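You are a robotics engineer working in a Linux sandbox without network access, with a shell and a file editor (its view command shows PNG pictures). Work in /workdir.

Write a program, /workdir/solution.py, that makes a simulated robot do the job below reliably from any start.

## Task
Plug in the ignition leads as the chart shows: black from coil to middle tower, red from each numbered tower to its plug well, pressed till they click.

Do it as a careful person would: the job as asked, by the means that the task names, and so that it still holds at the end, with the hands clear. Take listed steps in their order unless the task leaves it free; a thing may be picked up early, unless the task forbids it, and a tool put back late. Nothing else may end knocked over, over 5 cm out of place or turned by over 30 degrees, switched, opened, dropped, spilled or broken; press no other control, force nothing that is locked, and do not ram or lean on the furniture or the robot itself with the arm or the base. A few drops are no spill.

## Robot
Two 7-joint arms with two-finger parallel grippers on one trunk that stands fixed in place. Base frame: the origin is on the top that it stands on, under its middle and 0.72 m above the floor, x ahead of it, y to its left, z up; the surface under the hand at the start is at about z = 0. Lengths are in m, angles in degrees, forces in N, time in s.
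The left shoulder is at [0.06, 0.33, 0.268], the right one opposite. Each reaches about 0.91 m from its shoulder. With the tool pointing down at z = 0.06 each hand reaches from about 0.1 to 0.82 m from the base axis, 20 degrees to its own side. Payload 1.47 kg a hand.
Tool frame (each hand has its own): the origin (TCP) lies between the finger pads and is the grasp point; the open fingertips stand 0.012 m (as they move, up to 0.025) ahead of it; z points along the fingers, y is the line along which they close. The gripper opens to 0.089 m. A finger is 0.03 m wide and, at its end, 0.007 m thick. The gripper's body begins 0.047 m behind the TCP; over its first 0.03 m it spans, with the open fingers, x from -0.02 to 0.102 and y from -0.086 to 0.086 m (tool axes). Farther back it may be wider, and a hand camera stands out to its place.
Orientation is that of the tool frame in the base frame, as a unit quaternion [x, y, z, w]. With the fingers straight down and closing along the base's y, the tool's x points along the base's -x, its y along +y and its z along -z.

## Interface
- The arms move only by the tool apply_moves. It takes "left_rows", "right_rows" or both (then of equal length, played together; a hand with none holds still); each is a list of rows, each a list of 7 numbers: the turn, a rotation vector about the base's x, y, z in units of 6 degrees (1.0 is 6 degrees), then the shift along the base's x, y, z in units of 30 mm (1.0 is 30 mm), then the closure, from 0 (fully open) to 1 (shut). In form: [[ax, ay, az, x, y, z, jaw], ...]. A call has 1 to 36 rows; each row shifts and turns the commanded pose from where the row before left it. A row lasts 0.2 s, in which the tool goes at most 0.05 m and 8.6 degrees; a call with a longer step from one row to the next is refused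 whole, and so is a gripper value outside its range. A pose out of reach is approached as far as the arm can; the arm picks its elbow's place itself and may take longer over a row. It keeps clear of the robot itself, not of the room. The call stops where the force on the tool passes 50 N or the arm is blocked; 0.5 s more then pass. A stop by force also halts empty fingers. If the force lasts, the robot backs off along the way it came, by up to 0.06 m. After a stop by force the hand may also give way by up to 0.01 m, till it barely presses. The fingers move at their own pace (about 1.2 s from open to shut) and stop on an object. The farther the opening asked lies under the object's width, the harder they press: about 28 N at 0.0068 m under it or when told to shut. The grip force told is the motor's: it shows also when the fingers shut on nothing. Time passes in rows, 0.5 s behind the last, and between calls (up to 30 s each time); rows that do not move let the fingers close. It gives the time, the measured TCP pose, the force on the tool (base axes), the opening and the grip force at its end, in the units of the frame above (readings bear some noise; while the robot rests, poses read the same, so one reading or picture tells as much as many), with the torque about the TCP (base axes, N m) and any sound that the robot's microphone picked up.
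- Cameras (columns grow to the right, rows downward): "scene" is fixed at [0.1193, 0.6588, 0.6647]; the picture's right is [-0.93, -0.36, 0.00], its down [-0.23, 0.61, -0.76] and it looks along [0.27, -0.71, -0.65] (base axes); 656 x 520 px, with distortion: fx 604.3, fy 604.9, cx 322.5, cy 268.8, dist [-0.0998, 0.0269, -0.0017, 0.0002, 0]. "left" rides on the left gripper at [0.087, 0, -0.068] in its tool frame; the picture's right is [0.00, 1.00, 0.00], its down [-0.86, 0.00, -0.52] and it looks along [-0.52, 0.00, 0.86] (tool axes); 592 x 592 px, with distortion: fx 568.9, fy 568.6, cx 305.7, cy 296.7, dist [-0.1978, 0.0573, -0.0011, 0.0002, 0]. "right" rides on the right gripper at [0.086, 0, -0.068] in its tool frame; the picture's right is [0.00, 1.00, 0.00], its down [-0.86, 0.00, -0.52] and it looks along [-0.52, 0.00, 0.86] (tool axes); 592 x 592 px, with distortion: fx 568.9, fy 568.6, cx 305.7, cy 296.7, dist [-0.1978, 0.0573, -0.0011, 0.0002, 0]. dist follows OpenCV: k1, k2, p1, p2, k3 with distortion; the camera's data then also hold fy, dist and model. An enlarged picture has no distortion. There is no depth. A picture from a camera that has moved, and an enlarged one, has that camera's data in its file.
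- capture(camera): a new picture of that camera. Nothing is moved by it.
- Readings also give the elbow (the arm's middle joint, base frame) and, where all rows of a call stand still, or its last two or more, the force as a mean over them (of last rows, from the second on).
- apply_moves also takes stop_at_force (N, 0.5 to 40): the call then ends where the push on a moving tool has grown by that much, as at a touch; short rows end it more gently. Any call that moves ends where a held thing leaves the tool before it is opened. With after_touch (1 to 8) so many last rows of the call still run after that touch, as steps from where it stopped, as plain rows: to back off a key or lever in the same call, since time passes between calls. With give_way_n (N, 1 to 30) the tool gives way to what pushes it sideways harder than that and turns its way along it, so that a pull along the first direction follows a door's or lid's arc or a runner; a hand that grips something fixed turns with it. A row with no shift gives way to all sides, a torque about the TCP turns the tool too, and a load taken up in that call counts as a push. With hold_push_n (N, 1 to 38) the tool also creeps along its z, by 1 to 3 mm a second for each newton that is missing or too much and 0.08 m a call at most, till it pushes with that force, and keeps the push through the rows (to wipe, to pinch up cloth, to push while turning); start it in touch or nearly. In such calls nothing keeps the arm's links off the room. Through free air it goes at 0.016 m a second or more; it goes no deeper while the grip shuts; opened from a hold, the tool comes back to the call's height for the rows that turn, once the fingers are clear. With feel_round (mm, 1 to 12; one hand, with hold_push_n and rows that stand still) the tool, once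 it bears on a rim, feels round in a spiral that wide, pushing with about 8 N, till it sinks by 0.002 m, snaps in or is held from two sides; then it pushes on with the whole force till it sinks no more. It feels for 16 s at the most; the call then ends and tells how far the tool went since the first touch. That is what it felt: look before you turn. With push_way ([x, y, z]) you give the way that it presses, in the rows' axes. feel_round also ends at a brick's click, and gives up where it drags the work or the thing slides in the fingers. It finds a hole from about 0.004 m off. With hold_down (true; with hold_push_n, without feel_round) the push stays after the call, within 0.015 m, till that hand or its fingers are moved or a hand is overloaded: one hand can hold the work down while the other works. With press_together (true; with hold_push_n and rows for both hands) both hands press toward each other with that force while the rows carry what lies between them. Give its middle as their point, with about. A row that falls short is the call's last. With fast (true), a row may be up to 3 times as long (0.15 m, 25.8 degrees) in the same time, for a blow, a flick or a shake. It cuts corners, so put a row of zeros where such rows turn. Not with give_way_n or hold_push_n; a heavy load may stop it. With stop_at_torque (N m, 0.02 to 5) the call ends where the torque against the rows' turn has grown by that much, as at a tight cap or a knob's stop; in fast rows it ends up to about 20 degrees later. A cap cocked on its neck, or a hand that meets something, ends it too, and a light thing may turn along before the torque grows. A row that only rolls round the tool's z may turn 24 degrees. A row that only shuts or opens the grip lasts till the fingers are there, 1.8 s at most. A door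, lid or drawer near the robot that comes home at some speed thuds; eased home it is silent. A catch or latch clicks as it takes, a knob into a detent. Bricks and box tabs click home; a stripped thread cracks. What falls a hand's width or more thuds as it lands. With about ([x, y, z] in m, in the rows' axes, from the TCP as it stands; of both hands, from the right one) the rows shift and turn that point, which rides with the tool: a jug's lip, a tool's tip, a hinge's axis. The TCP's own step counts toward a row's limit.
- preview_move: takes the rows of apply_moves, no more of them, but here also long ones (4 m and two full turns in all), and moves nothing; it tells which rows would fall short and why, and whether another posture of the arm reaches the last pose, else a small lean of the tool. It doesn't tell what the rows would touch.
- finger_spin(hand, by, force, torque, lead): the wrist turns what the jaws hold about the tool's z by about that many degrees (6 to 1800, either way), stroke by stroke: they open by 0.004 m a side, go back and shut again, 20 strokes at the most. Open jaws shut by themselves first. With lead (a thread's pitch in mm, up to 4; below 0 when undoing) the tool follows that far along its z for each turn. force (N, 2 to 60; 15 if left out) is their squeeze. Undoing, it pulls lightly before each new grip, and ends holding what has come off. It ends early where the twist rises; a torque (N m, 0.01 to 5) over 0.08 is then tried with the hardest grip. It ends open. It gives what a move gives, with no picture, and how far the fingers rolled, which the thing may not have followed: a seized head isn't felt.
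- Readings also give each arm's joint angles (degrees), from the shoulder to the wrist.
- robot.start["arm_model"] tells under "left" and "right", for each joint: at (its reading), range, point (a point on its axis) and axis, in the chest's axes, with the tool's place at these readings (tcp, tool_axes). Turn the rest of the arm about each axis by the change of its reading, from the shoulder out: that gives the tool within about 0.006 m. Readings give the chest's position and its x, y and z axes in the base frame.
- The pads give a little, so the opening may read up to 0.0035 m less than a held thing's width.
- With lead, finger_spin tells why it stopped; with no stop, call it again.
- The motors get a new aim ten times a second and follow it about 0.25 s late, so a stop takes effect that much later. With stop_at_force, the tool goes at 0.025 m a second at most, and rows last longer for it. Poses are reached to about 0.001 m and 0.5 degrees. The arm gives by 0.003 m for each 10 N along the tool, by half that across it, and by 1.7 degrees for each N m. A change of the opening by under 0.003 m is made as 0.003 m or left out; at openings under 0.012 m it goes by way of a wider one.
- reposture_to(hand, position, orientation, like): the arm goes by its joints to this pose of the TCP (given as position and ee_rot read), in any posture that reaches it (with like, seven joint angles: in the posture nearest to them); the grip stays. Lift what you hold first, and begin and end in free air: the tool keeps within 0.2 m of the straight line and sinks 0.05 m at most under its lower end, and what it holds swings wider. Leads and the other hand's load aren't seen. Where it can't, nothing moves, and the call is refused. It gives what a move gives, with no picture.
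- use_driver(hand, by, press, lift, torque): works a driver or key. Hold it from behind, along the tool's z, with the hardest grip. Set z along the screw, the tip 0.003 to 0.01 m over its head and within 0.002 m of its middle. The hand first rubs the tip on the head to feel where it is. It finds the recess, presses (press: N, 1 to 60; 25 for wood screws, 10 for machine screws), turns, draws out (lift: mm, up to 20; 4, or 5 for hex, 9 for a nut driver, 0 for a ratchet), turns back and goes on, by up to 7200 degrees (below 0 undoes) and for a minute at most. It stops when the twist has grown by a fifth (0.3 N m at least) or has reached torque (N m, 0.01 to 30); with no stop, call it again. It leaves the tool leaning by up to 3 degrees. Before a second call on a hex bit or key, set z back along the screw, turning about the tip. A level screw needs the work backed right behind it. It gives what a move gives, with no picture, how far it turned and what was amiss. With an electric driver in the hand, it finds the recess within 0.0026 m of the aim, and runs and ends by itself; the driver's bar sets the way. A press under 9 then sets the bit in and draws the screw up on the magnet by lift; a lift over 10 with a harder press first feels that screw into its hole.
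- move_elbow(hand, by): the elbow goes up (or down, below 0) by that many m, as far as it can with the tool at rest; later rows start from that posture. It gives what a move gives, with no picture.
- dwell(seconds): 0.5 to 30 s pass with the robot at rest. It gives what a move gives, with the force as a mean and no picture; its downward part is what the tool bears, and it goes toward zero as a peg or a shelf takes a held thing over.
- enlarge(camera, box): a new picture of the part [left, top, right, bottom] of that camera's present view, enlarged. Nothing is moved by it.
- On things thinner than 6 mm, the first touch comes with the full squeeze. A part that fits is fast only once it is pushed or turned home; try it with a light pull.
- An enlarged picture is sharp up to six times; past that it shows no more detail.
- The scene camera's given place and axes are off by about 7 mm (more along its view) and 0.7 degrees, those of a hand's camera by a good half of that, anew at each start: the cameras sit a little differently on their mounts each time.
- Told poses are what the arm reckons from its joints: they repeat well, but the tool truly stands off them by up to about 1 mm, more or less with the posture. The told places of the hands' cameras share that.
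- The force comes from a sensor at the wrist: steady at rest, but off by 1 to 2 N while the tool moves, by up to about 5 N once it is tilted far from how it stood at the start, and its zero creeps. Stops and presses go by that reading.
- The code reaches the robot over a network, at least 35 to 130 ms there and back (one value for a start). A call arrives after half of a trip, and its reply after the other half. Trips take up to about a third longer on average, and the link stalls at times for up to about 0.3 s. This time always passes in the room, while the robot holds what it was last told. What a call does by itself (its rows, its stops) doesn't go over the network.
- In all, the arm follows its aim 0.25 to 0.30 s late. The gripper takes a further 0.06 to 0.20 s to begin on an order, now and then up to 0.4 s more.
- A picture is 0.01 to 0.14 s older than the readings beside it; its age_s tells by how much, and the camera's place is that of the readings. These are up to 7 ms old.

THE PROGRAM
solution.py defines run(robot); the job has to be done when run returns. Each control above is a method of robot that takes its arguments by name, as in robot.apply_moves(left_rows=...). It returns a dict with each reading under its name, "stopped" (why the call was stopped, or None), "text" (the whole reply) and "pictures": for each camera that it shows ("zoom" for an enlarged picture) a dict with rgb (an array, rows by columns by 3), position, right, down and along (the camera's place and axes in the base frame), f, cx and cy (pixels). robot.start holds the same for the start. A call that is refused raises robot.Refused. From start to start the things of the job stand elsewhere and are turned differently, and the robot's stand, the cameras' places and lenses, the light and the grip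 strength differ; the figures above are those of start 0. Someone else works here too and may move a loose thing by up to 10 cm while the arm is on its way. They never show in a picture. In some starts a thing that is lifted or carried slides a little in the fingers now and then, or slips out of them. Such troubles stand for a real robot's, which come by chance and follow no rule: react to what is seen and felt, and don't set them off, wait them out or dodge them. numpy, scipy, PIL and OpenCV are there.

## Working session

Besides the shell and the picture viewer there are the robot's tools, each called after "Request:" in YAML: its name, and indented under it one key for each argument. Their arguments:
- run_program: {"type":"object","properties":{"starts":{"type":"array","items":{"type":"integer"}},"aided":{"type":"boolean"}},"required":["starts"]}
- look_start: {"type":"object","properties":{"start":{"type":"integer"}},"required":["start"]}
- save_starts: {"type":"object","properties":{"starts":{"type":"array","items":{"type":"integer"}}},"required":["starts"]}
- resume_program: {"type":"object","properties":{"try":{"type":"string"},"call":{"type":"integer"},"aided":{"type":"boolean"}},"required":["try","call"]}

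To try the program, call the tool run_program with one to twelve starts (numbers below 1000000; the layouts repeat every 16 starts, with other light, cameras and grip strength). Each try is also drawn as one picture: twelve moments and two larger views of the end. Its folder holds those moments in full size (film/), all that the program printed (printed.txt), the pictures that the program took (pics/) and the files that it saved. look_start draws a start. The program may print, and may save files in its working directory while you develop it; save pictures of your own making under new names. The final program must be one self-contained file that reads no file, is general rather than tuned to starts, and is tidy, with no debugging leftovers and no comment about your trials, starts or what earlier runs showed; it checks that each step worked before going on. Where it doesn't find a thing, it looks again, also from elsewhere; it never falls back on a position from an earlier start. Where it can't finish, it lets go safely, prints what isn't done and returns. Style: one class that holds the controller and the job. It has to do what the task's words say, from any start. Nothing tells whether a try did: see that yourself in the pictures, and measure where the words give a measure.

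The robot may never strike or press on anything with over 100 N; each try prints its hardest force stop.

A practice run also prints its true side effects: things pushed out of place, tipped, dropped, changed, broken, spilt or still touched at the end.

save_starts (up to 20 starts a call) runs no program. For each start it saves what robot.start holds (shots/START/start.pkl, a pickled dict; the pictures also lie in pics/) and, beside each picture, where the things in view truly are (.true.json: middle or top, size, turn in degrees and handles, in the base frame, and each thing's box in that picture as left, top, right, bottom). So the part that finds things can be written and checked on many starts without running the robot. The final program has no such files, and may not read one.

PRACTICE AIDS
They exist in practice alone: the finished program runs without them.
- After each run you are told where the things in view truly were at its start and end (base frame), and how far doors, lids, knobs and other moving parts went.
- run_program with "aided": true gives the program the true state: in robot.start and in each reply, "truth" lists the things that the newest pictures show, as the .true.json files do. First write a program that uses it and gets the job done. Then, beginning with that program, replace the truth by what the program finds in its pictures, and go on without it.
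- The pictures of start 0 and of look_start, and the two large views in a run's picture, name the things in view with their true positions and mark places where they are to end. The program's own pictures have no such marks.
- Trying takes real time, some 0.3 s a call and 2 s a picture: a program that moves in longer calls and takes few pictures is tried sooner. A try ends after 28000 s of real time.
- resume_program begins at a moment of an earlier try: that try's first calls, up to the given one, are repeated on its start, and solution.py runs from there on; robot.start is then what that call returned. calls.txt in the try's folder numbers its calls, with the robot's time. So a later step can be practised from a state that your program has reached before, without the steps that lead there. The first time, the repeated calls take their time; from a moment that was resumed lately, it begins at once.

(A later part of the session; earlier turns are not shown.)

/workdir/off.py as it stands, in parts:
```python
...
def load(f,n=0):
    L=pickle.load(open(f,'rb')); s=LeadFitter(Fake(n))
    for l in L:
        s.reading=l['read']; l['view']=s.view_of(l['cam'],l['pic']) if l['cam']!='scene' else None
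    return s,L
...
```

```bash
cd /workdir && cat src/50_take.py src/60_plug.py src/70_job.py
```

```text
    # ------------------------------------------------------------------ taking boots

    def held_boot(self, hand):
        place, axes = self.pose(hand)
        boot = self.held[hand]
        return Record(kind=boot.kind, place=place + axes @ boot.place, axis=axes @ boot.axis)

    def note_grip(self, hand, boot, keep=(1, 1, 1)):
        place, axes = self.pose(hand)
        self.held[hand] = Record(kind=boot.kind, place=(boot.place - place) @ axes * keep, axis=unit(boot.axis @ axes * keep))

    def check_grips(self):
        for hand in HANDS:
            if self.held[hand] and abs(self.reading[hand + "_width"] - 2 * BODY_RADIUS) > 0.0025:
                self.held[hand] = None
                self.let_go(hand)
                raise RuntimeError(f"the {hand} hand has no hold on its boot")

    def let_go(self, hand):
        """Open a little and draw the fingers off the boot."""
        self.held[hand] = None
        self.set_opening(hand, 0.023)
        self.shift(hand, self.pose(hand)[1] @ (0.045 * GRIP_SIDE - 0.02 * GRIP.axis), pace=0.012)

    def holding_pose(self, hand, place, heading, tilt=0.0):
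        """The pose that puts the hand's boot at `place`, its tip swung back by `tilt` from straight down."""
        boot = self.held[hand] or GRIP
        lean = np.clip(np.degrees(np.arctan2(boot.axis[0], boot.axis[2])), 25, 58)
        axes = self.rig.axes @ leaning(heading, lean - tilt)
        return place - axes @ boot.place, axes

    def carry(self, hand, pose, onward=()):
        """Take a held boot to a pose, if it can be in a posture from which the `onward` poses can follow."""
        for ahead, manners in ((onward, (STRICTLY, LOOSELY)), (onward, (FREELY,)), ((), (STRICTLY, LOOSELY, FREELY))):
            routes = [self.plan(hand, self.stops_along([self.pose(hand), pose], self.other_arm(hand), *manner),
                                self.stops_along([pose, *ahead], (), *LOOSELY)) for manner in manners]
            if any(routes):
                for posture in min(filter(None, routes), key=lambda route: route.cost).postures:
                    self.go_by_joints(hand, posture)
                    self.check_grips()
                return
        self.dead_ends += 1
        raise RuntimeError(f"no way for the {hand} hand to carry its boot")

    def carry_both(self, ways):
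        """Take each hand to the first pose of its way, by turns, so that the cable stays slack."""
        starts = {hand: self.pose(hand) for hand in HANDS}
        count = 1 + int(max(np.linalg.norm((ways[hand][0][0] - starts[hand][0])[:2]) for hand in HANDS) / 0.09)
        for share in np.arange(1, count + 1) / count:
            poses = {hand: pose_between(starts[hand], ways[hand][0], share) for hand in HANDS}
            spans = {hand: np.linalg.norm(poses[hand][0] - self.pose(OTHER[hand])[0]) for hand in HANDS}
            for hand in sorted(HANDS, key=spans.get):
                self.carry(hand, poses[hand], ways[hand][int(share):])

    @staticmethod
    def grasp_pose(boot, side, twist, back=0.0):
        """The pose that grips a boot from a side, or that stands `back` from there. `twist` rolls,
        pitches and yaws the hand about the grip. The boot goes as deep in as the table allows."""
        axes = (frame_of(boot.axis, side) @ Rotation.from_rotvec(twist, degrees=True).as_matrix()
                @ frame_of(GRIP.axis, GRIP_SIDE).T)
        place = boot.place - GRIP_BACK * boot.axis - axes @ (GRIP.place - GRIP_BACK * GRIP.axis)
        lowest = min((place + (FINGER_CORNERS + [0, 0.015, 0]) * [1, way, 1] @ axes.T)[:, 2].min() for way in (1, -1))
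        return place + (back - min(lowest, 0.003)) * axes @ GRIP_SIDE, axes

    def approach(self, hand, boot, side, twists, onward):
        """Bring the open fingers before a boot, if it can be in a posture from which the `onward` poses
        can follow; tells with which twist, or None if there is no way."""
        routes = []
        for twist in twists:
            before, grasp = self.grasp_pose(boot, side, twist, 0.05), self.grasp_pose(boot, side, twist)
            lifted = grasp[0] + 0.05 * UP, grasp[1]
            stops = [self.stop(*grasp, self.other_arm(hand)), self.stop(*lifted)]
            for count in sorted({len(onward), 1, 0}, reverse=True):
                route = self.plan_travel(hand, *before, stops + self.stops_along([lifted, *onward[:count]], (), *LOOSELY))
                if route:
                    routes.append((route.cost + 0.03 * np.linalg.norm(twist) - 4 * count, twist, route.postures))
                    break
            if len(routes) == 2:
                break
        if not routes:
            return None
        _, twist, postures = min(routes)
        for posture in postures:
            self.go_by_joints(hand, posture)
        return twist

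    def take(self, hand, boot, view, side, twists, onward):
        """Grip a boot that a view shows; tells whether there was a way to it."""
        self.set_opening(hand, 0.029 if boot.place[2] < 0.04 else 0.04)
        twist = self.approach(hand, boot, side, twists, onward)
        if twist is None:
            return False
        for back, doubt in ((0.028, 0.01), (0.0, 0.002)):
            near = self.look(hand)
            boot = self.fit_boot([view, near], boot, view.place - boot.place, (0.002, 0.002, doubt), (4, 8))
            if boot.place[2] < BODY_RADIUS + 0.004 and abs(boot.axis[2]) < 0.1:
                boot = self.fit_boot([near], self.laid_flat(boot, near), UP, (0.002, 0.001, 0), (3, 0))
            elif boot.score < LEAST_SCORE:
                boot = self.fit_boot([near], boot, near.place - boot.place, (0.003, 0.003, 0.004), (5, 5))
            if boot.score < LEAST_SCORE:
                self.shift(hand, 0.03 * self.pose(hand)[1] @ GRIP_SIDE)
                raise RuntimeError("the boot is not where it was seen")
            if not self.go_straight(hand, *self.grasp_pose(boot, side, twist, back), pace=0.005, stop_at_force=6):
                self.shift(hand, 0.05 * self.pose(hand)[1] @ GRIP_SIDE)
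                raise RuntimeError(f"the {hand} hand did not get down to the boot")
        self.set_opening(hand, 0)
        self.note_grip(hand, boot, (1, 0, 1))
        self.check_grips()
        return True

    def crowding(self, view, boot):
        """How much lies beside a boot, where the fingers go."""
        layers = self.layers(view)
        along, across = np.meshgrid(np.linspace(-0.034, -0.01, 9), np.outer([1, -1], [0.013, 0.016, 0.019, 0.022]))
        pixels = self.on_boots(view, boot.place[None], boot.axis[None], along.ravel(), across.ravel())
        return read_pixels(layers["red"] + layers["brass"] + 0.3 * layers["dark"], pixels).mean()

    def pick_up(self, lead):
        """Take the handiest boot of a lead off the table."""
        options, views = [], self.survey()
        self.check_rig(views)
        for view in views:
            for hand in HANDS:
                for boot in self.lying_boots(view, SOCKETS[lead[hand]].kind):
                    tries = sum(np.linalg.norm(boot.place - place) < 0.01 for place in self.tried)
                    cost = (10 * self.crowding(view, boot) - 5 * boot.score - 2 * SIDE[hand] * boot.axis[1]
                            + 5 * abs(boot.place[0] - 0.28) + 1.5 * tries)
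                    options += [Record(cost=cost + 0.4 * abs(yaw), hand=hand, boot=boot, view=view, twist=(0, 0, yaw))
                                for yaw in (0, 4, -4, 10, -10, 18, -18)]
        for option in sorted(options, key=lambda option: option.cost):
            hand = option.hand
            grasp = self.stop(*self.grasp_pose(option.boot, UP, option.twist))
            if not len(self.postures_at(hand, grasp, self.joints(hand))[0]):
                continue
            self.park(OTHER[hand])
            self.tried.append(option.boot.place)
            if self.take(hand, option.boot, option.view, UP, [option.twist],
                         [self.showing_pose(hand, lead), *self.way_to_socket(hand, lead)]):
                self.shift(hand, 0.05 * UP, pace=0.012)
                return
        raise RuntimeError("no boot of the lead lies where a hand can take it")

    def showing_place(self, hand, lead):
        """Where a hand's boot is while the lead is handed over, in front of the rig."""
        middle = self.rig.place - 0.15 * self.rig.axes[:, 1]
        middle = middle - self.rig.axes[:, 0] * (middle[1] / self.rig.axes[1, 0] + 0.11 * SIDE[hand])
        return np.r_[max(middle[0], 0.27), middle[1], 0.16]

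    def showing_pose(self, hand, lead):
        shape = KINDS[SOCKETS[lead[hand]].kind]
        return self.holding_pose(hand, self.showing_place(hand, lead) + shape.sag * UP,
                                 90 - 90 * SIDE[hand], shape.showing_tilt)

    def take_hanging(self, hand, lead):
        """Hold the lead up with the other hand, and take the boot that hangs free."""
        holder, kind = OTHER[hand], SOCKETS[lead[hand]].kind
        self.park(hand)
        if not self.is_at(holder, *self.showing_pose(holder, lead), 0.01):
            self.choose_way(holder, lead, self.showing_pose(holder, lead))
            self.carry(holder, self.showing_pose(holder, lead), self.way_to_socket(holder, lead))
        self.reading = self.robot.dwell(seconds=8)
        self.check_grips()
        boot = Record(place=self.showing_place(hand, lead), axis=-UP)
        inward = heading_of(self.pose(holder)[0] - boot.place)
        self.hanging = cable_balls(self.held_boot(holder), boot, kind, 0.03)
        for swing, distance, lean in ((-50, 0.24, 15), (-20, 0.3, 0), (40, 0.3, 20)):
            view = self.look_at(hand, boot.place, distance, inward + swing * SIDE[hand], lean)
            found = [other for other in (self.boots_around(view, kind, boot.place) if view else ())
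                     if other.place[2] > 0.05 and np.linalg.norm(other.place - self.pose(holder)[0]) > 0.1]
            if found:
                boot = max(found, key=lambda other: other.score - 2 * abs(other.place[2] - boot.place[2]))
                self.hanging = cable_balls(self.held_boot(holder), boot, kind, 0.02)
                if self.take(hand, boot, view, 0.3 * UP - turn(UP, inward)[:, 0],
                             [(roll, 0, 0) for roll in (0, 30, -30, 60, -60)], self.way_to_socket(hand, lead)):
                    return
        raise RuntimeError("the free boot is not where a hand can take it")

    def lay_down(self, lead):
        """Put what the hands hold on the table in front of the rig."""
        span = KINDS[SOCKETS[lead["left"]].kind].lead_length * (0.5 if lead["right"] in self.plugged else 0.85)
        ways = {hand: [self.holding_pose(hand, self.socket(lead["right"]) * [1, 1, 0]
                                         + self.rig.axes @ (along, -0.15, 0.09), 90 - 90 * SIDE[hand], 80)]
                for hand, along in zip(HANDS, (-span, 0)) if self.held[hand]}
        if len(ways) == 2:
            self.carry_both(ways)
        for hand, (pose,) in ways.items():
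            if len(ways) == 1:
                self.carry(hand, pose)
            self.shift(hand, -0.08 * UP, pace=0.005, stop_at_force=5)
            self.let_go(hand)
    # ------------------------------------------------------------------ plugging

    def easy_headings(self, hand, name):
        """The headings that a socket allows, those first that are easy on the arm."""
        costs = {}
        for rank, heading in enumerate(SOCKETS[name].headings):
            seat = self.stop(*self.holding_pose(hand, self.socket(name), heading))
            costs[heading] = 0.3 * rank + min(self.postures_at(hand, seat, self.joints(hand))[1], default=np.inf)
        return sorted(costs, key=costs.get)

    def choose_way(self, hand, lead, *first):
        """Settle on a way to the socket that the arm can follow from its posture, by the poses `first`."""
        waits = WAITING if hand == "left" and lead["right"] not in self.plugged else [self.waiting]
        choices = [(heading, waiting) for heading in self.easy_headings(hand, lead[hand]) for waiting in waits]
        skip = self.dead_ends % len(choices)
        for self.heading[lead[hand]], self.waiting in choices[skip:] + choices[:skip + 1]:
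            poses = [self.pose(hand), *first, *self.way_to_socket(hand, lead)]
            if self.plan(hand, self.stops_along(poses, (), *LOOSELY)):
                return

    def over_socket(self, hand, name, back=0.0):
        """The pose that holds a boot upright with its tip just above its socket, or `back` from there."""
        offset = HOVER * UP - back * turn(UP, self.heading[name])[:, 0]
        place, axes = self.holding_pose(hand, self.socket(name) + self.rig.axes @ offset, self.heading[name])
        return place - KINDS[SOCKETS[name].kind].tip_length * axes @ (self.held[hand] or GRIP).axis, axes

    def way_to_socket(self, hand, lead):
        """A hand's poses from the hand-over to its socket. Boots come in low from the front, under the
        leads that are in. The left hand first waits where its camera sees the right hand's socket."""
        way = [self.over_socket(hand, lead[hand], 0.04), self.over_socket(hand, lead[hand])]
        if hand == "left" and lead["right"] not in self.plugged:
            span, (bearing, heading) = 0.48 * KINDS[SOCKETS[lead[hand]].kind].lead_length, self.waiting
            place = self.socket(lead["right"]) + 0.075 * UP - span * self.rig.axes @ turn(UP, bearing)[:, 0]
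            way.insert(0, self.holding_pose(hand, place, heading))
        return way

    def close_look(self, hand, target):
        """An enlarged view of what is around a point, or None if the camera does not face it."""
        place, axes = self.pose(hand)
        local = (target - place) @ axes - CAMERA_PLACE
        depth, lens = local @ CAMERA_LOOK, self.robot.start["pictures"][hand]
        pixel = (np.array([local[1], local @ np.cross(CAMERA_LOOK, (0, 1, 0))]) * lens["f"] / max(depth, 1e-3)
                 + [lens["cx"], lens["cy"]])
        size = min(lens["rgb"].shape[:2])
        if pixel.min() < 0 or pixel.max() > size:
            return None
        half = min(0.05 * lens["f"] / depth, size / 2 - 1)
        pixel = np.clip(pixel, half, size - 1 - half)
        return self.look(hand, np.r_[pixel - half, pixel + half].astype(int).tolist())

    def see_held(self, hand, own, side):
        """The held boot, by the hand's own view and, for its depth in the fingers, a view from the side."""
        boot = self.held_boot(hand)
        deep = own.place - boot.place
        boot = self.fit_boot([own], boot, deep, (0.004, 0.0015, 0), (4, 0))
        if side:
            place, axes = self.pose(hand)
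            self.mask_finger(side, hand, np.sign((side.place - place) @ axes[:, 1]))
            seen = self.fit_boot([side], boot, deep, (0.001, 0, 0.005), (0, 6))
            if seen.score > 0.33:
                return self.fit_boot([own, side], seen, deep, (0.001, 0.0005, 0.001), (1, 1))
        return boot

    def aim(self, hand, name):
        """Set the boot's tip over its socket's mouth, as both cameras see them."""
        mouth = self.socket(name)
        views = [self.close_look(side, mouth + 0.025 * UP) for side in (hand, OTHER[hand])]
        self.note_grip(hand, self.see_held(hand, *views))
        sideways, offsets = [0.1 * np.eye(3)], [0, 0, 0]
        for view in filter(None, views):
            found = self.find_mouth(view, mouth, 0.007)
            if found is not None:
                sideways.append(unit(np.cross(UP, found - view.place)))
                offsets.append(sideways[-1] @ (found - mouth))
        if len(sideways) == 1:
            self.rig_is_sure = False
            raise RuntimeError(f"the {name} is not where it was")
        self.rig.place = self.rig.place + np.linalg.lstsq(np.vstack(sideways), offsets, rcond=None)[0]
        self.last_aim = len(views), np.array(offsets[3:]) * 1000
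        self.go_straight(hand, *self.over_socket(hand, name), pace=0.004)

    def tip_showing(self, hand, name):
        """How much of a boot's tip a hand's camera sees above a socket's mouth."""
        shape, mouth = KINDS[SOCKETS[name].kind], self.socket(name)
        view = self.close_look(hand, mouth)
        toward = unit((view.place - mouth) * [1, 1, 0])
        heights, across = np.arange(-0.001, shape.tip_length, 0.0002), np.linspace(-0.002, 0.002, 5)
        points = (mouth + shape.tip_radius * toward + heights[:, None, None] * UP
                  + across[:, None] * np.cross(UP, toward))
        return 0.0002 * (np.median(self.sample(view, self.layers(view)[shape.tip], points), axis=1) > 0.5).sum()

    def tip_offset(self, hand, name):
        boot = self.held_boot(hand)
        return boot.place + KINDS[boot.kind].tip_length * boot.axis - self.socket(name)

    def enter(self, hand, name):
        """Lower the boot's tip into the mouth, feeling for it if need be; tells whether it is in."""
        self.shift(hand, -(HOVER + 0.005) * UP, pace=0.002, stop_at_force=8)
        if self.tip_offset(hand, name)[2] > -0.002:
            self.reading = self.robot.apply_moves(**{hand + "_rows": [[0] * 6 + [1]] * 2}, hold_push_n=10,
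                                                  feel_round=3.5, push_way=[0, 0, -1])
        tip = self.tip_offset(hand, name)
        return tip[2] < -0.002 and np.linalg.norm(tip[:2]) < 0.008

    def press(self, hand, name, rest, limit):
        """Press with up to `limit` newtons, giving way sideways, and ease off; tells whether it clicked."""
        upright = self.pose(hand)[1]

        def push(by):
            sideways = np.clip(0.00025 * (self.force(hand) - rest), -0.002, 0.002) * [1, 1, 0]
            self.shift(hand, sideways - by * UP, turn_between(self.pose(hand)[1], upright), pace=0.001)
            return (self.force(hand) - rest)[2]

        clicked, force = False, 0.0
        for _ in range(30):
            to_go = self.tip_offset(hand, name)[2] + KINDS[SOCKETS[name].kind].tip_length
            if clicked or force > limit or to_go < -0.004:
                break
            force = push(min(np.clip(to_go - 0.008, 0.003, 0.005), 0.0004 * (limit + 2 - force)))
            clicked = any(sound in str(self.reading.get("heard")) for sound in ("snap", "click"))
        for _ in range(8):
            if force < 5:
                break
            force = push(-min(0.00035 * force, 0.005))
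        return clicked

    def press_home(self, hand, name, rest):
        """Press a boot that stands in its socket till it clicks, taking a fresh, square grip on it
        whenever it stalls; tells whether it is home."""
        if self.press(hand, name, rest, 32):
            return True
        for higher in (0.0, 0.003):
            self.set_opening(hand, 0.023)
            shoulder = self.socket(name) + self.tip_showing(hand, name) * UP
            boot = Record(kind=SOCKETS[name].kind, place=shoulder, axis=-UP)
            place, axes = self.grasp_pose(boot, -self.rig.axes @ turn(UP, self.heading[name])[:, 0], (0, 0, 0))
            self.go_straight(hand, place + higher * UP, axes, pace=0.002, stop_at_force=8)
            self.set_opening(hand, 0)
            self.note_grip(hand, boot)
            self.check_grips()
            if self.press(hand, name, rest, 44):
                return True
        return self.tip_showing(hand, name) < 0.001

    def watch(self, hand, name):
        """Set an empty hand's camera where it sees a socket from the side."""
        for heading in SOCKETS[name].watch:
            for distance, lean in ((0.28, 38), (0.38, 38), (0.46, 38), (0.3, 28), (0.42, 28)):
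                pose = self.looking_at(self.socket(name), distance, heading_of(self.rig.axes[:, 0]) + heading, lean)
                if self.travel(hand, *pose):
                    return

    def bring_to_socket(self, hand, lead):
        name, other = lead[hand], OTHER[hand]
        self.choose_way(hand, lead)
        if self.held[other]:
            self.choose_way(other, lead)
            self.carry_both({side: self.way_to_socket(side, lead) for side in HANDS})
        else:
            self.park(other)
            self.carry(hand, self.over_socket(hand, name, 0.04), [self.over_socket(hand, name)])
        if not self.go_straight(hand, *self.over_socket(hand, name), pace=0.005, stop_at_force=10):
            raise RuntimeError(f"the {hand} hand did not get to the {name}")

    def plug(self, hand, lead):
        name = lead[hand]
        if not self.is_at(hand, *self.over_socket(hand, name), 0.02):
            self.bring_to_socket(hand, lead)
        if not self.held[OTHER[hand]]:
            self.watch(OTHER[hand], name)
        self.check_grips()
        self.aim(hand, name)
        rest = self.force(hand)
        if not (self.enter(hand, name) and self.press_home(hand, name, rest)):
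            self.shift(hand, (HOVER - self.tip_offset(hand, name)[2]) * UP, pace=0.002)
            raise RuntimeError(f"the boot did not go into the {name}")
        self.plugged.add(name)
        self.let_go(hand)


    # ------------------------------------------------------------------ the job

    def survey(self):
        """Views of the table from above, one from each empty hand; from elsewhere after each setback."""
        x, y, height = LOOKOUTS[self.setbacks % len(LOOKOUTS)]
        views = []
        for hand in HANDS:
            pose = self.looking_at(np.array([x, y * SIDE[hand], 0]), height, 180, -31)
            if self.setbacks and not self.held[OTHER[hand]]:
                self.park(OTHER[hand])
            if not self.held[hand] and self.travel(hand, *pose):
                self.set_opening(hand, FULL_OPENING)
                views.append(self.look(hand))
        return views

    def find_rig(self):
        """Find the rig. While all its sockets are open, they also tell how the cameras sit on the hands."""
        views = self.survey()
        for view in views:
            colours = view.colour[view.free > 0]
            self.table_colour.setdefault(view.hand, np.median(colours - colours[:, 1:2], axis=0))
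        self.rig = self.spot_rig(views) or self.rig
        if not self.rig:
            raise RuntimeError("the rig is not in sight")
        empty = [hand for hand in HANDS if not self.held[hand]]
        for hand in empty:
            if OTHER[hand] in empty:
                self.park(OTHER[hand])
            for along, distance, heading, lean in RIG_VIEWS:
                target = self.rig.place + self.rig.axes @ (along * SIDE[hand], 0, 0.08)
                views.append(self.look_at(hand, target, distance, heading * SIDE[hand], lean))
        rig = self.fit_rig(list(filter(None, views)), self.rig, calibrate=not self.plugged)
        if not rig:
            raise RuntimeError("the rig's sockets are not in sight")
        self.rig, self.rig_is_sure = rig, True

    def check_rig(self, views):
        rig = self.spot_rig(views)
        if rig and max(np.linalg.norm(self.socket(name, rig) - self.socket(name)) for name in SOCKETS) > 0.018:
            self.rig_is_sure = False
            raise RuntimeError("the rig has moved")

    def check_sockets(self):
        """Strike off the sockets that are seen to be open."""
        self.survey()
        for lead in LEADS:
            for hand, name in lead.items():
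                view = self.close_look(hand, self.socket(name))
                if view and self.find_mouth(view, self.socket(name), 0.004) is not None:
                    self.plugged.discard(name)

    def next_step(self, lead):
        """Do what comes next for a lead, whatever state it is in."""
        to_plug = [hand for hand in ("right", "left") if lead[hand] not in self.plugged]
        empty = [hand for hand in to_plug if not self.held[hand]]
        if not self.rig_is_sure:
            if len(to_plug) == 2 and len(empty) < 2:
                self.lay_down(lead)
            self.find_rig()
        elif len(empty) == 2:
            for hand in HANDS:
                self.heading[lead[hand]] = self.easy_headings(hand, lead[hand])[0]
            self.pick_up(lead)
        elif empty:
            self.take_hanging(empty[0], lead)
        else:
            self.plug(to_plug[0], lead)

    def attempt(self, step, *arguments):
        try:
            step(*arguments)
        except (RuntimeError, self.robot.Refused) as trouble:
            self.setbacks += 1
            print(f"Setback: {trouble}.")
        self.hanging = np.zeros((0, 4))

    def fit_lead(self, lead):
        """Work on a lead till both its boots are home, or else put it down."""
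        self.setbacks, self.dead_ends, self.waiting = 0, 0, WAITING[0]
        while not self.plugged.issuperset(lead.values()) and self.setbacks < MOST_SETBACKS:
            self.attempt(self.next_step, lead)
        if any(self.held.values()):
            self.attempt(self.lay_down, lead)
        for hand in HANDS[::-1]:
            if self.held[hand]:
                self.let_go(hand)
            self.attempt(self.park, hand)

    def run(self):
        for _ in range(2):
            for lead in LEADS:
                self.fit_lead(lead)
            self.setbacks = 0
            if self.rig:
                self.attempt(self.check_sockets)
            if len(self.plugged) == len(SOCKETS):
                print("All leads are plugged in.")
                return
        print("Not plugged in:", ", ".join(name for name in SOCKETS if name not in self.plugged))


def run(robot):
    LeadFitter(robot).run()
```

```bash
cd /workdir && cat src/20_camera.py src/30_rig.py src/40_boots.py; cat dev.py; cat ev.sh tr.sh rep.py
```

```text
    # ------------------------------------------------------------------ pictures

    def view_of(self, hand, picture):
        """A picture with its camera's data, and the part of it that the fingers leave free."""
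        axes = np.array([picture["right"], picture["down"], picture["along"]]).T
        view = Record(hand=hand, colour=np.log(picture["rgb"].astype(np.float32) + 6),
                      place=np.array(picture["position"]), axes=Rotation.from_matrix(axes).as_matrix(),
                      focal=np.array([picture["f"], picture.get("fy", picture["f"])]),
                      centre=np.array([picture["cx"], picture["cy"]]),
                      lens=picture.get("dist", np.zeros(5)), layers=None)
        view.free = np.ones(view.colour.shape[:2], np.float32)
        for side in (1, -1):
            self.mask_finger(view, hand, side)
        return view

    def mask_finger(self, view, hand, side):
        place, axes = self.pose(hand)
        corners = (FINGER_CORNERS + [0, self.reading[hand + "_width"] / 2, 0]) * [1, side, 1]
        outline = cv2.convexHull(self.project(view, place + corners @ axes.T).astype(np.int32))
        cv2.fillConvexPoly(view.free, outline, 0)

    def look(self, hand, box=None):
        if box is None:
            return self.view_of(hand, self.robot.capture(camera=hand)["pictures"][hand])
        return self.view_of(hand, self.robot.enlarge(camera=hand, box=box)["pictures"]["zoom"])

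    def camera(self, view, mounts=None):
        """Where the camera truly was: as told, but for the way it sits on its mount."""
        mount = (mounts or self.mount)[view.hand]
        return view.place + view.axes @ mount[:3], view.axes @ Rotation.from_rotvec(mount[3:]).as_matrix()

    def project(self, view, points, mounts=None):
        place, axes = self.camera(view, mounts)
        local = (points - place) @ axes
        depth = np.maximum(local[..., 2], 1e-3)
        x, y = local[..., 0] / depth, local[..., 1] / depth
        k1, k2, p1, p2 = view.lens[:4]
        square = np.minimum(x * x + y * y, 1)
        scale = 1 + k1 * square + k2 * square ** 2 + np.clip(2 * (p1 * y + p2 * x), -0.1, 0.1)
        return np.stack([x * scale + p2 * square, y * scale + p1 * square], -1) * view.focal + view.centre

    def sample(self, view, layer, points):
        return read_pixels(layer, self.project(view, points))

    def layers(self, view):
        """How red, brass, dark and blue each pixel is, judged against the table's colour."""
        if view.layers is None:
            colour = cv2.GaussianBlur(view.colour, (0, 0), 0.7)
            red, green, blue = np.moveaxis(colour - self.table_colour[view.hand], -1, 0)
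            redness, warmth = red - green, green - blue
            shade = colour[..., 1] - cv2.blur(cv2.dilate(colour[..., 1], np.ones((41, 41))), (81, 81))
            plain = ramp(redness, 0.45, 0.2)
            view.layers = {
                "red": ramp(redness, 0.25, 0.6),
                "brass": ramp(warmth, 0.1, 0.3) * ramp(redness - warmth, 0.2, 0),
                "dark": ramp(shade + 2 * np.minimum(warmth, 0), -0.35, -0.75) * ramp(warmth, 0.25, 0.05) * plain,
                "blue": ramp(redness + warmth, -0.35, -0.65)}
        return view.layers

    def table_map(self, views, name, height):
        """A layer of the views, drawn on the table's grid as if it all lay at one height."""
        return np.max([self.sample(view, self.layers(view)[name] * view.free, TABLE_GRID + height * UP)
                       for view in views], 0)

    @staticmethod
    def looking_at(target, distance, heading, lean):
        axes = leaning(heading, lean)
        return target - axes @ (CAMERA_PLACE + distance * CAMERA_LOOK), axes

    def look_at(self, hand, target, distance, heading, lean):
        """An empty hand's view of a point from about that side, or None if there is no way there."""
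        for swing, scale, dip in ((0, 1, 0), (-20, 1, -10), (20, 1.2, -10), (0, 0.8, 10), (-40, 1.1, -20)):
            if self.travel(hand, *self.looking_at(target, scale * distance, heading + swing * SIDE[hand], lean + dip)):
                return self.look(hand)
        return None

    # ------------------------------------------------------------------ the rig and the chart

    def socket(self, name, rig=None):
        rig = rig or self.rig
        return rig.place + rig.axes @ SOCKETS[name].place

    def spot_rig(self, views):
        """The rig's rough pose, from its blue base around the coil, the cap and the cover, or None."""
        blue = self.table_map(views, "blue", 0.012)
        reach = np.arange(-75, 76) * GRID_STEP
        around = np.stack(np.meshgrid(reach, reach, 0), -1)[:, :, 0]
        best, rig = 0.008 / GRID_STEP ** 2, None
        for heading in range(-150, -29, 2):
            local = around @ turn(UP, heading)
            pattern = np.where(box_distance(local, *RIG_BASE) < 0, 1.0, -1.0) - 2 * (rig_parts_distance(local) < 0)
            fit = cv2.filter2D(blue, -1, pattern, borderType=cv2.BORDER_CONSTANT)
            if fit.max() > best:
                best = fit.max()
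                rig = Record(place=TABLE_GRID[np.unravel_index(fit.argmax(), fit.shape)], axes=turn(UP, heading))
        return rig

    def find_mouth(self, view, guess, within, least=1.0):
        """The middle of the rings that make a socket's mouth, level with `guess`, or None if it is hidden."""
        step, ring, slack = 0.0003, 28, int(within / 0.0003)
        reach = np.arange(-ring - slack, ring + slack + 1) * step
        patch = guess + np.stack([*np.meshgrid(reach, reach), np.zeros((len(reach),) * 2)], -1)
        if self.sample(view, view.free, patch[slack:-slack:4, slack:-slack:4]).min() < 1:
            return None
        grey = cv2.GaussianBlur(self.sample(view, view.colour, patch).mean(-1), (0, 0), 1)
        slopes = [cv2.Sobel(grey, -1, *order) for order in ((1, 0), (0, 1))]
        strength = np.hypot(*slopes) + 0.3
        x, y = np.meshgrid(*[np.arange(-ring, ring + 1) * step] * 2)
        distance, score = np.hypot(x, y) + 1e-9, 0
        for radius in np.arange(0.0036, 0.0072, 0.0004):
            band = np.exp(-0.5 * ((distance - radius) / step) ** 2)
            score += sum(cv2.filter2D(slope / strength, -1, band / band.sum() * way / distance)
                         for slope, way in zip(slopes, (x, y))) ** 2
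        score = cv2.resize(score[ring:-ring, ring:-ring], None, fx=5, fy=5, interpolation=cv2.INTER_CUBIC)
        row, column = (np.array(np.unravel_index(score.argmax(), score.shape)) - 2) / 5 - slack
        self.last_score = score.max()
        if score.max() < least or max(abs(row), abs(column)) > slack - 0.5:
            return None
        return guess + np.array([column, row, 0]) * step

    def fit_rig(self, views, rig, calibrate=False):
        """The rig's pose by its sockets, or None. With `calibrate`, the cameras' mounts are fitted too."""
        def unpack(values):
            mounts = dict(zip(HANDS, values[3:].reshape(2, 6))) if calibrate else self.mount
            return Record(place=np.r_[values[:2], 0], axes=turn(UP, np.degrees(values[2]))), mounts

        def misses(values):
            pose, mounts = unpack(values)
            return np.array([(self.project(view, self.socket(name, pose), mounts) - pixel)
                             * np.linalg.norm(self.socket(name, rig) - view.place) / view.focal
                             for view, name, pixel in mouths])

        def residuals(values):
            return np.r_[misses(values).ravel(), values[3:] * np.resize([0.15] * 3 + [0.1] * 3, len(values) - 3)]

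        values = np.r_[rig.place[:2], np.radians(heading_of(rig.axes[:, 0]))]
        if calibrate:
            values = np.r_[values, self.mount["left"], self.mount["right"]]
        for within in (0.014, 0.007, 0.004):
            mouths = [(view, name, self.find_mouth(view, self.socket(name, rig), within, 0.25))
                      for view in views for name in SOCKETS if name not in self.plugged]
            mouths = [(view, name, self.project(view, point)) for view, name, point in mouths if point is not None]
            if len(mouths) < 2:
                return None
            for loss in ("soft_l1", "cauchy"):
                values = least_squares(lambda trial: 1000 * residuals(trial), values, loss=loss, x_scale=0.001).x
            rig, self.mount = unpack(values)
        agreeing = np.linalg.norm(misses(values), axis=1) < 0.002
        self.last_misses = misses(values) * 1000, mouths
        return rig if agreeing.sum() >= max(2, 0.7 * len(mouths)) else None

    # ------------------------------------------------------------------ seeing boots

    @staticmethod
    def outline(kind):
        """Points on a boot's outline: along and across its axis; how far they bulge toward a camera
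        behind and ahead of them; their outward normal; and whether they belong to the tip."""
        length, radius = KINDS[kind].tip_length, KINDS[kind].tip_radius
        half = [(along, BODY_RADIUS, 0, 0, 0, 1, 0) for along in (-0.003, -0.009, -0.015, -0.021)]
        half += [(along, across, 0, 0, -0.2, 1, 0) for along, across in CONE_PROFILE]
        half += [(0, 0.007, 0.0048, -0.0048, 1, 0, 0),
                 (0, 0.002, 0.0083, 0.9 * radius, 1, 0, 0)]
        half += [(share * length, radius, (1 - share) * 0.007, 0, 0, 1, 1) for share in (0.25, 0.5, 0.75)]
        half += [(length, 0.001, radius - 0.0017, 0.0017 - radius, 1, 0, 1)]
        return np.vstack([half, np.multiply(half, [1, -1, 1, 1, 1, -1, 1])]).T

    def on_boots(self, view, places, axes, along, across, behind=0, ahead=0):
        """The pixels of points on boots, each boot taken as a flat cut-out that faces the camera."""
        sight = self.camera(view)[0] - places
        level = (sight * axes).sum(-1, keepdims=True)
        sideways = np.cross(axes, sight)
        bulge = np.where(along > level, behind, ahead)
        along = along + bulge * (along - level) / (np.linalg.norm(sideways, axis=-1, keepdims=True) + 1e-9 - bulge)
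        return self.project(view, places[:, None] + along[..., None] * axes[:, None]
                            + across[:, None] * unit(sideways)[:, None])

    def colour_match(self, view, kind, places, axes):
        """How well boots at these poses have the right colours at their body and their tip."""
        shape, layers = KINDS[kind], self.layers(view)
        along = np.r_[-0.006, -0.006, -0.012, -0.018, -0.018, 0.6 * shape.tip_length]
        across = np.array([0.0045, -0.0045, 0, 0.0045, -0.0045, 0])
        pixels = self.on_boots(view, places, axes, along, across, behind=0.004)
        body = read_pixels(layers[shape.body], pixels[:, :-1]).mean(1)
        return body ** 2 * read_pixels(layers[shape.tip] * view.free, pixels[:, -1])

    def edge_match(self, view, kind, places, axes, margin):
        """How well the outlines of boots at these poses lie within `margin` of fitting edges (0 to 1)."""
        shape, layers = KINDS[kind], self.layers(view)
        along, across, behind, ahead, out_along, out_across, on_tip = self.outline(kind)
        margin = max(margin, 1.2 * np.linalg.norm(places[0] - view.place) / view.focal[0])
        deep, inside, outside = [
            self.on_boots(view, places, axes, along + step * out_along, across + step * out_across, behind, ahead)
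            for step in (-max(margin, 0.002), -margin, margin)]
        step = read_pixels(view.colour, inside) - read_pixels(view.colour, outside)
        contrast = np.linalg.norm(step @ CONTRAST, axis=-1)
        colour = np.where(on_tip, read_pixels(layers[shape.tip], deep), read_pixels(layers[shape.body], deep))
        free = read_pixels(view.free, outside)
        score = free * colour * contrast / (contrast + 0.25) + (1 - free) * 0.3
        return score[:, on_tip == 0].mean(1) ** 0.65 * score[:, on_tip == 1].mean(1) ** 0.35

    def fit_boot(self, views, boot, deep, shifts, swings):
        """The pose near `boot` that suits the views best. It may be off by about `shifts` (along its
        axis, across, and toward `deep`) and `swings` (degrees; across, and toward `deep`)."""
        across = unit(np.cross(deep, boot.axis))
        frame = np.array([boot.axis, across, np.cross(boot.axis, across)])

        def poses(trials):
            return (boot.place + trials[:, :3] * shifts @ np.array([boot.axis, across, unit(deep)]),
                    unit(boot.axis + trials[:, 3:] * np.radians(swings) @ frame[1:]))

        mean, spread = np.zeros(5), np.eye(5)
        for margin in np.geomspace(0.0025, 0.0002, 16):
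            trials = self.random.multivariate_normal(mean, spread, 200)
            score = np.mean([self.edge_match(view, boot.kind, *poses(trials), margin) for view in views], 0)
            best = trials[np.argsort(0.002 * (trials ** 2).sum(1) - score)[:25]]
            spread = 0.25 * spread + 0.75 * (best - mean).T @ (best - mean) / len(best)
            mean = best.mean(0)
        places, axes = poses(mean[None])
        score = min(self.edge_match(view, boot.kind, places, axes, 0.0015)[0] for view in views)
        return Record(kind=boot.kind, place=places[0], axis=axes[0], score=score)

    def spot_boots(self, view, kind, places, axes):
        """Rough poses of the boots that a view shows, out of all these places and directions."""
        tips = cv2.dilate(self.layers(view)[KINDS[kind].tip], np.ones((25, 25)))
        bodies = cv2.dilate(self.layers(view)[KINDS[kind].body], np.ones((15, 15)))
        places = places[self.sample(view, tips * bodies * view.free, places) > 0.4]
        trials = []
        for axis in axes if len(places) else ():
            likely = places[self.colour_match(view, kind, places, axis[None]) > 0.4]
            if len(likely):
                scores = self.edge_match(view, kind, likely, axis[None], 0.0025)
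                trials += [Record(kind=kind, place=place, axis=axis, score=score)
                           for place, score in zip(likely, scores) if score > 0.4]
        return self.distinct(trials)[:8]

    @staticmethod
    def distinct(boots):
        kept = []
        for boot in sorted(boots, key=lambda boot: -boot.score):
            if all(np.linalg.norm(boot.place - other.place) > 0.013 for other in kept):
                kept.append(boot)
        return kept

    def lying_boots(self, view, kind):
        """The boots of a kind that a view shows on the table."""
        places = TABLE_GRID.reshape(-1, 3) + BODY_RADIUS * UP
        axes = [turn(UP, heading)[:, 0] for heading in range(0, 360, 10)]
        boots = [self.fit_boot([view], boot, view.place - boot.place, (0.002, 0.002, 0.0005), (6, 2))
                 for boot in self.spot_boots(view, kind, places, axes)]
        return self.distinct([boot for boot in boots if boot.score > LEAST_SCORE])

    def laid_flat(self, boot, view):
        """The boot, moved along a view's line of sight till it lies on the table."""
        sight = boot.place - self.camera(view)[0]
        return Record(kind=boot.kind, place=boot.place + sight * (BODY_RADIUS - boot.place[2]) / sight[2],
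                      axis=unit(boot.axis * [1, 1, 0]))

    def boots_around(self, view, kind, place):
        """The boots that a view shows about as far away as `place`, each at the range that its size tells."""
        sight = unit(view.place - place)
        across = unit(np.cross(sight, view.axes[:, 1]))
        along = np.cross(sight, across)
        reach = np.arange(-0.16, 0.16, 0.003)
        places = (place + reach[:, None, None] * across + reach[:, None] * along).reshape(-1, 3)
        axes = [turn(sight, angle) @ along for angle in range(0, 360, 10)]
        boots = self.spot_boots(view, kind, places, axes)
        for _ in range(2):
            boots = [self.fit_boot([view], boot, view.place - boot.place, (0.003, 0.002, 0.04), (6, 25))
                     for boot in boots]
        return self.distinct([boot for boot in boots if boot.score > LEAST_SCORE])



# ======================================================= DEV TAIL
import pickle,time,traceback
np.set_printoptions(suppress=True,linewidth=250,precision=1)
def true_boots(T):
    out=[];C=[(np.array(c),t['name']) for t in T or () if 'corners' in t and 'lead' in t['name'] for c in t['corners']]
    for t in T or ():
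        if 'boot' in t['name'] and C:
            c=np.array(t['centre']); want=.032 if 'long' in t['name'] else .0232; e,n=min(C,key=lambda e:abs(np.linalg.norm(e[0]-c)-want))
            if np.linalg.norm(e-c)>.04: continue
            d=unit(c-e); k='long' if 'long' in t['name'] else 'black' if 'coil' in n else 'short'
            out.append(Record(kind=k,place=c+d*(.003 if k=='long' else .0115),axis=d))
    return out
class Spy:
    def __init__(r,robot): r.r=robot; r.start=robot.start; r.Refused=robot.Refused; r.truth=robot.start.get('truth'); r.pics=[]; r.n=0; r.f=open('log.txt','w'); r.last=robot.start; r.stack=[]
    def say(r,*a): print('%3d %5.0f'%(r.n,r.last['clock']),*a,file=r.f,flush=True)
    def __getattr__(r,name):
        def call(**k):
            try: o=getattr(r.r,name)(**k)
            except r.Refused as e: r.say('REFUSED',name,k.get('hand'),np.round(k.get('like',0)),str(e)[:60],'/'.join(r.stack)); raise
            r.n+=1
            if name in('capture','enlarge'):
                r.truth=o.get('truth'); p=dict(o['pictures']['zoom' if name=='enlarge' else k['camera']])
                p['rgb']=cv2.imencode('.png',p['rgb'])[1]
                r.pics.append(dict(n=r.n,tag='/'.join(r.stack),cam=k['camera'],pic=p,truth=r.truth,read={a:b for a,b in r.last.items() if a not in('pictures','truth')},state=pickle.dumps({a:getattr(r.s,a) for a in('held','mount','table_colour','rig','plugged','heading')})))
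            else:
                r.last=o; h=k.get('hand') or ('left' if 'left_rows' in k else 'right')
                x=[l for l in o['text'].split('\n') if not l.startswith(('left_','right_','chest','clock','left joints','right joints','truth','stops so far'))]
                r.say('  .',name[:5],h,np.array(o[h+'_position'])*1000,'F',np.array(o[h+'_wrist_force']),'w %.1f/%.1f'%(o['left_width']*1000,o['right_width']*1000),np.round(o[h+'_joint angles']).astype(int),r.stack[-1:])
                if x and 'changed by as much' not in str(x): r.say('NOTE',h,r.stack[-1:],str(x)[:230])
            return o
        return call
class Dev(LeadFitter):
    def press_home(s,hand,name,rest):
        o=super().press_home(hand,name,rest)
        if s.robot.truth:
            t=s.tip_showing(hand,name)
            s.robot.say(' seat',name,'tip %.1f'%(t*1000),[(b.place-s.socket(name))*1000 for b in true_boots(s.robot.truth) if np.linalg.norm(b.place-s.socket(name))<.02])
        return o
    def fit_lead(s,lead):
        super().fit_lead(lead)
        assert s.plugged.issuperset(lead.values()),'lead failed'
    def spot_rig(s,views):
        o=super().spot_rig(views)
        if s.rig: s.robot.say(' spot_rig off',o and '%.1f'%(1000*max(np.linalg.norm(s.socket(n,o)-s.socket(n)) for n in SOCKETS)))
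        return o
    def see_held(s,hand,own,side):
        b=super().see_held(hand,own,side); s.robot.say(' held',s.scores[-3:],s.err(b,own.place-b.place)); return b
    scores=[]
    def err(s,b,deep):
        B=true_boots(s.robot.truth)
        if not B: return ''
        t=min(B,key=lambda t:np.linalg.norm(t.place-b.place)); F=frame_of(b.axis,deep)
        return 'err(ax,lat,deep) %s ang %s'%((b.place-t.place)@F*1000,np.degrees((b.axis-t.axis)@F)[1:])
    def fit_boot(s,views,boot,deep,*a,**k):
        b=super().fit_boot(views,boot,deep,*a,**k)
        s.scores.append(round(float(b.score),2))
        if s.robot.stack[-1] not in('lying_boots','boots_around','aim'): s.robot.say(' fit',len(views),b.kind,b.place*1000,b.axis*100,'%.2f'%b.score,s.err(b,views[-1 if 'take' in s.robot.stack else 0].place-b.place))
        return b
def traced(name):
    f=getattr(Dev,name)
    def g(s,*a,**k):
        r=s.robot; quiet=name in('lying_boots','boots_around','look_at','park','carry','fit_rig','approach','let_go','survey','tip_showing','press','check_rig','watch','bring_to_socket','enter')
        if not quiet: r.say('>',name,*[x for x in a if isinstance(x,str)])
        r.stack.append(name)
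        try: o=f(s,*a,**k)
        except RuntimeError as e:
            if not getattr(e,'said',0): r.say('TROUBLE',e,'/'.join(r.stack)); e.said=1
            raise
        finally: r.stack.pop()
        if name=='aim':
            h=a[0]; g=s.held[h]; T=[t for t in r.truth or () if 'rig' in t['name']]
            r.say(' aim',getattr(s,'last_aim',''),'grip',(g.place-GRIP.place)@frame_of(GRIP.axis,GRIP_SIDE)*1000,'piv %.1f'%np.degrees(g.axis@GRIP_SIDE),'rig',s.rig.place*1000,'%.1f'%heading_of(s.rig.axes[:,0]),T and (T[0]['centre'],T[0]['yaw']))
        elif name in('lying_boots','boots_around'): r.say(' ',name,[(b.kind,(b.place*1000).round().astype(int).tolist(),round(float(b.score),2)) for b in o])
        elif name=='fit_rig': r.say(' fit_rig',o and (o.place*1000,round(heading_of(o.axes[:,0]),2)),{h:m*1000 for h,m in s.mount.items()} if k else '')
        elif name=='look_at' and o is None: r.say(' NO LOOK',a[0],r.stack)
        elif name in('press_home','take','approach','enter','press'): r.say(' <',name,o)
        return o
    setattr(Dev,name,g)
for _n in 'find_rig enter press watch bring_to_socket check_sockets unplug survey fit_rig pick_up take_hanging take approach plug aim press_home lying_boots boots_around look_at park carry tip_showing let_go tidy take_loose lay_down check_rig check_seats take_free_end'.split():
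    if hasattr(Dev,_n): traced(_n)
def run(robot):
    r=Spy(robot); s=r.s=Dev(r); t=time.time()
    try: s.run()
    except Exception: r.say(traceback.format_exc()); print(traceback.format_exc()[-600:])
    finally: pickle.dump(r.pics,open('log.pkl','wb')); print('plugged',len(s.plugged),'real %.0f s'%(time.time()-t))
#!/bin/bash
# compact event list of runs
for d in /workdir/runs/$1; do echo "== $(basename $d)"; python3 - $d <<'PY'
import sys,re
out=[]
for l in open(sys.argv[1]+'/log.txt'):
    l=re.sub(' +',' ',l.strip()); p=l.split(' ',2)
    if len(p)<3 or not p[0].isdigit():
        if 'Error' in l: out.append('\n'+l)
        continue
    n,t=p[0],p[2]
    if t.startswith('> pick_up'): out.append('\n'+n+':pick')
    elif t.startswith('> take '): out.append(t[7].upper())
    elif t.startswith('< approach') and '(0, 0, 0)' not in t: out.append(t[11:].replace(' ',''))
    elif t.startswith('> aim'): out.append('|'+n+':'+t.split(' ',3)[3].replace('tower ','t').replace('well ','w').replace('middle tower','mid'))
    elif t.startswith('aim '):
        m=re.search(r'grip \[(.*?)\] piv (\S+)',t); g=[float(x) for x in m[1].split()]
        if abs(g[0])>2 or abs(g[1])>1.5 or not -2<g[2]<6 or abs(float(m[2]))>6: out.append('grip%s/%s'%(g,m[2]))
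    elif t.startswith('held'):
        m=re.search(r'deep\) \[(.*?)\]',t)
        if m and 2<max(abs(float(x)) for x in m[1].split())<20: out.append('ERR['+m[1]+']')
        if min(eval(t[5:t.index(']')+1]))<.4: out.append(t[5:t.index(']')+1])
    elif 'since the first touch' in t: out.append('feel')
    elif t.startswith('< press '): out.append('click' if 'True' in t else 'stall')
    elif t.startswith('spot_rig off'):
        if 'None' in t or float(t.split()[-1])>10: out.append(t)
    elif t.startswith('REFUSED'): out.append(n+':REF'+t[t.index('['):t.index(']')+1].replace('. ',',').replace(' ','')+t.split('/')[-1])
    elif t.startswith(('TROUBLE','NO LOOK','> find_rig','> lay_down','> unplug','> take_loose','> check')): out.append('<'+n+' '+t[:90]+'>')
    elif t.startswith('NOTE') and "['heard: snap']" not in t: out.append('<'+n+' '+t[5:130]+'>')
print(' '.join(out))
PY
done
#!/bin/bash
# tr.sh run from to : full trace ; tr.sh run : events only
f=$(ls -d /workdir/runs/*$1 | tail -1)/log.txt
if [ -z "$2" ]; then grep -v '^ *[0-9]* *[0-9]*   \. ' $f | cut -c1-${W:-220}; else awk -v a=$2 -v b=$3 '$1>=a && $1<=b' $f | tr -s ' ' | cut -c1-${W:-170}; fi
import re
def rep(f,a,b,n=1):
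    import glob
    p=glob.glob('/workdir/src/%s*'%f)[0]; s=open(p).read()
    assert s.count(a)>=1,('missing',a[:60]); assert n!=1 or s.count(a)==1,('many',a[:60])
    open(p,'w').write(s.replace(a,b))
def setdef(f,name,text):
    """replace method/function `name` (with its decorator) by text"""
    import glob
    p=glob.glob('/workdir/src/%s*'%f)[0]; L=open(p).read().split('\n')
    i=[k for k,l in enumerate(L) if re.match(r'(    )?def %s\('%name,l)]; assert len(i)==1,(name,i); i=i[0]
    ind=len(L[i])-len(L[i].lstrip()); j=i+1
    while j<len(L) and (not L[j].strip() or len(L[j])-len(L[j].lstrip())>ind): j+=1
    while not L[j-1].strip(): j-=1
    if L[i-1].strip().startswith('@'): i-=1
    new=text.strip('\n').split('\n') if text.strip() else []
    if not new: j+=1
    open(p,'w').write('\n'.join(L[:i]+new+L[j:]))
```

```bash
cd /workdir && W=230 ./tr.sh 014_start3 306 321
```

```text
306 517 . apply right [392.8 -37.4 94.4] F [ 1.5 0.7 13.7] w 16.7/17.1 [ 10 40 61 144 68 -72 148] ['press']
307 519 . apply right [392.3 -37.5 90.8] F [ 0.7 0.5 13.7] w 16.7/17.1 [ 11 42 60 144 67 -74 149] ['press']
308 520 . apply right [392.4 -36.8 89.2] F [ 2.3 0. 16.9] w 16.7/17.1 [ 11 42 60 144 67 -74 149] ['press']
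308 520 NOTE right ['press'] ['heard: snap']
309 522 . apply right [392.6 -37. 89.4] F [2.3 2.6 8. ] w 16.7/17.1 [ 10 42 61 144 67 -73 148] ['press']
310 523 . apply right [392.4 -37. 89.4] F [1.4 2.1 2.5] w 16.7/17.1 [ 10 42 60 144 67 -73 148] ['press']
310 523 < press True
311 523 seat well 1 tip 0.4 [array([-1.1, -0.8, -0.5])]
311 523 < press_home True
312 524 . apply right [391.6 -38. 88.2] F [ 0.8 -0.1 0.4] w 16.7/22.8 [ 11 42 60 144 67 -73 148] ['let_go']
313 526 . apply right [346.5 -44.5 107. ] F [ 1.2 -0.1 0.5] w 16.7/22.8 [ 12 39 67 150 74 -76 152] ['let_go']
313 526 > plug left
314 530 . repos right [286.5 52.8 189. ] F [ 1.1 -0.5 0.5] w 16.7/22.8 [ 9 -12 74 159 59 -28 4] ['park']
314 530 REFUSED reposture_to right [ 7. -60. 81. 168. 46. 18. -145.] it found no way there; nothing moved plug/bring_to_socket/park
315 536 . apply right [289.5 -53.9 160.6] F [ 0.9 -0.3 0.4] w 16.7/22.8 [ 9 18 82 152 96 -65 149] ['park']
316 538 . repos right [ 494.7 -107.1 171.6] F [-3.8 1. -3.3] w 0.0/22.0 [-10 -6 41 145 55 8 92] ['park']
316 538 NOTE right ['park'] ['stopped (left hand): the held thing left the tool; the commanded pose is now the measured one']
316 538 TROUBLE the right arm did not get to its place plug/bring_to_socket/park
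316 538 > plug left
317 541 . repos right [ 299.2 -450. 299.2] F [ 1.1 -0.6 0.4] w 0.0/22.8 [-26 -36 -4 136 4 87 40] ['park']
317 541 NOTE right ['park'] ['heard: thud']
318 544 . repos left [312.9 123.3 157.1] F [-0.1 0.4 -0.8] w 0.0/22.8 [ 83 -38 -30 163 117 -20 47] ['carry']
319 545 . apply left [313.6 122.8 156.7] F [-0.2 0.4 -0.9] w 22.8/22.8 [ 83 -37 -29 163 117 -19 48] ['let_go']
320 547 . apply left [288.8 158. 181.7] F [ 0. 0.3 -0.8] w 22.8/22.8 [ 87 -55 -31 166 124 -35 38] ['let_go']
320 547 TROUBLE the left hand has no hold on its boot plug/bring_to_socket/carry
320 547 > take_hanging left
321 549 . repos left [413.1 122.3 425.4] F [-0.1 0.4 -1.1] w 22.8/22.8 [ 57 -53 -35 150 53 31 55] ['park']
```

```bash
cd /workdir && grep -h REFUSED runs/01[0-9]*/log.txt | tr -s ' ' | cut -c1-150 | sed 's/reposture_to//; s/it found no way there; nothing moved/NOWAY/'; echo; python3 - <<'E'
import glob,re,numpy as np
J=[]
for f in glob.glob('/workdir/runs/01*/log.txt'):
    for l in open(f):
        if '. repos' in l:
            m=re.findall(r'\[(.*?)\]',l); J.append([l.split()[4]]+[int(x) for x in m[2].split()])
print(len(J))
for j in sorted(J,key=lambda j:-j[4])[:14]: print(j)
E
python3 - <<'E'
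import pickle
s=pickle.load(open('/workdir/shots/0/start.pkl','rb'))
print(s['arm_model']['left']['range'])
E
```

```text
149 266 REFUSED  right NOWAY plug/carry
150 268 REFUSED  right NOWAY plug/carry
172 305 REFUSED  right NOWAY plug/carry
141 226 REFUSED  right [ -4. -40. 67. 167. 130. 13. 93.] NOWAY plug/carry
174 277 REFUSED  right [ 28. 2. 34. 129. -41. 34. -105.] NOWAY plug/look_at
205 359 REFUSED  right [ -8. -54. 63. 168. 82. 27. 145.] NOWAY plug/bring_to_socket/carry
206 361 REFUSED  right [-22. -35. 81. 156. 138. 0. 95.] NOWAY plug/bring_to_socket/carry
349 611 REFUSED  left [ 9. -47. 54. 171. 116. 21. 89.] NOWAY plug/bring_to_socket/carry
350 614 REFUSED  left [ 1. -41. 65. 165. 133. 14. 80.] NOWAY plug/bring_to_socket/carry
231 391 REFUSED  left [ 62. 5. 13. 146. 97. -40. 124.] NOWAY plug/bring_to_socket/carry
232 393 REFUSED  left [ 15. 5. 50. 116. 142. -44. 104.] NOWAY plug/bring_to_socket/carry
233 395 REFUSED  left [ 65. 38. 4. 97. 131. -70. 135.] NOWAY plug/bring_to_socket/carry
314 530 REFUSED  right [ 7. -60. 81. 168. 46. 18. -145.] NOWAY plug/bring_to_socket/park
245 417 REFUSED  left [ 38. 20. 33. 120. 113. -46. 111.] NOWAY plug/bring_to_socket/carry
266 448 REFUSED  left [ 82. 55. -17. 63. 147. -81. 116.] NOWAY park
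235 420 REFUSED  left [ 57. -1. 22. 152. 103. -39. 130.] NOWAY plug/bring_to_socket/carry
317 571 REFUSED  left [ 47. -33. -11. 171. -93. 12. -85.] NOWAY plug/bring_to_socket/carry

858
['left', 20, -43, 24, 173, 88, 35, 81]
['left', 31, -27, -25, 172, -98, -20, -121]
['left', 14, -42, 27, 172, 88, 41, 76]
['left', 8, -45, 28, 172, 86, 44, 78]
['left', -1, -49, 11, 171, 64, 58, 76]
['right', 1, -34, 38, 170, 118, 19, 72]
['left', 16, -39, 18, 170, 81, 40, 74]
['left', 16, -39, 38, 170, 100, 28, 82]
['left', -18, -52, 20, 170, 68, 67, 71]
['left', 22, -39, -15, 170, 50, 47, 70]
['right', 26, -40, 35, 169, 70, 6, 134]
['right', -2, -46, 42, 169, 92, 43, 88]
['right', -9, -57, 30, 169, 78, 62, 90]
['left', 19, -36, -9, 169, 55, 48, 68]
[[-175.0, 175.0], [-116.0, 118.0], [-175.0, 175.0], [-3.0, 181.0], [-175.0, 175.0], [-95.0, 178.0], [-175.0, 175.0]]
```

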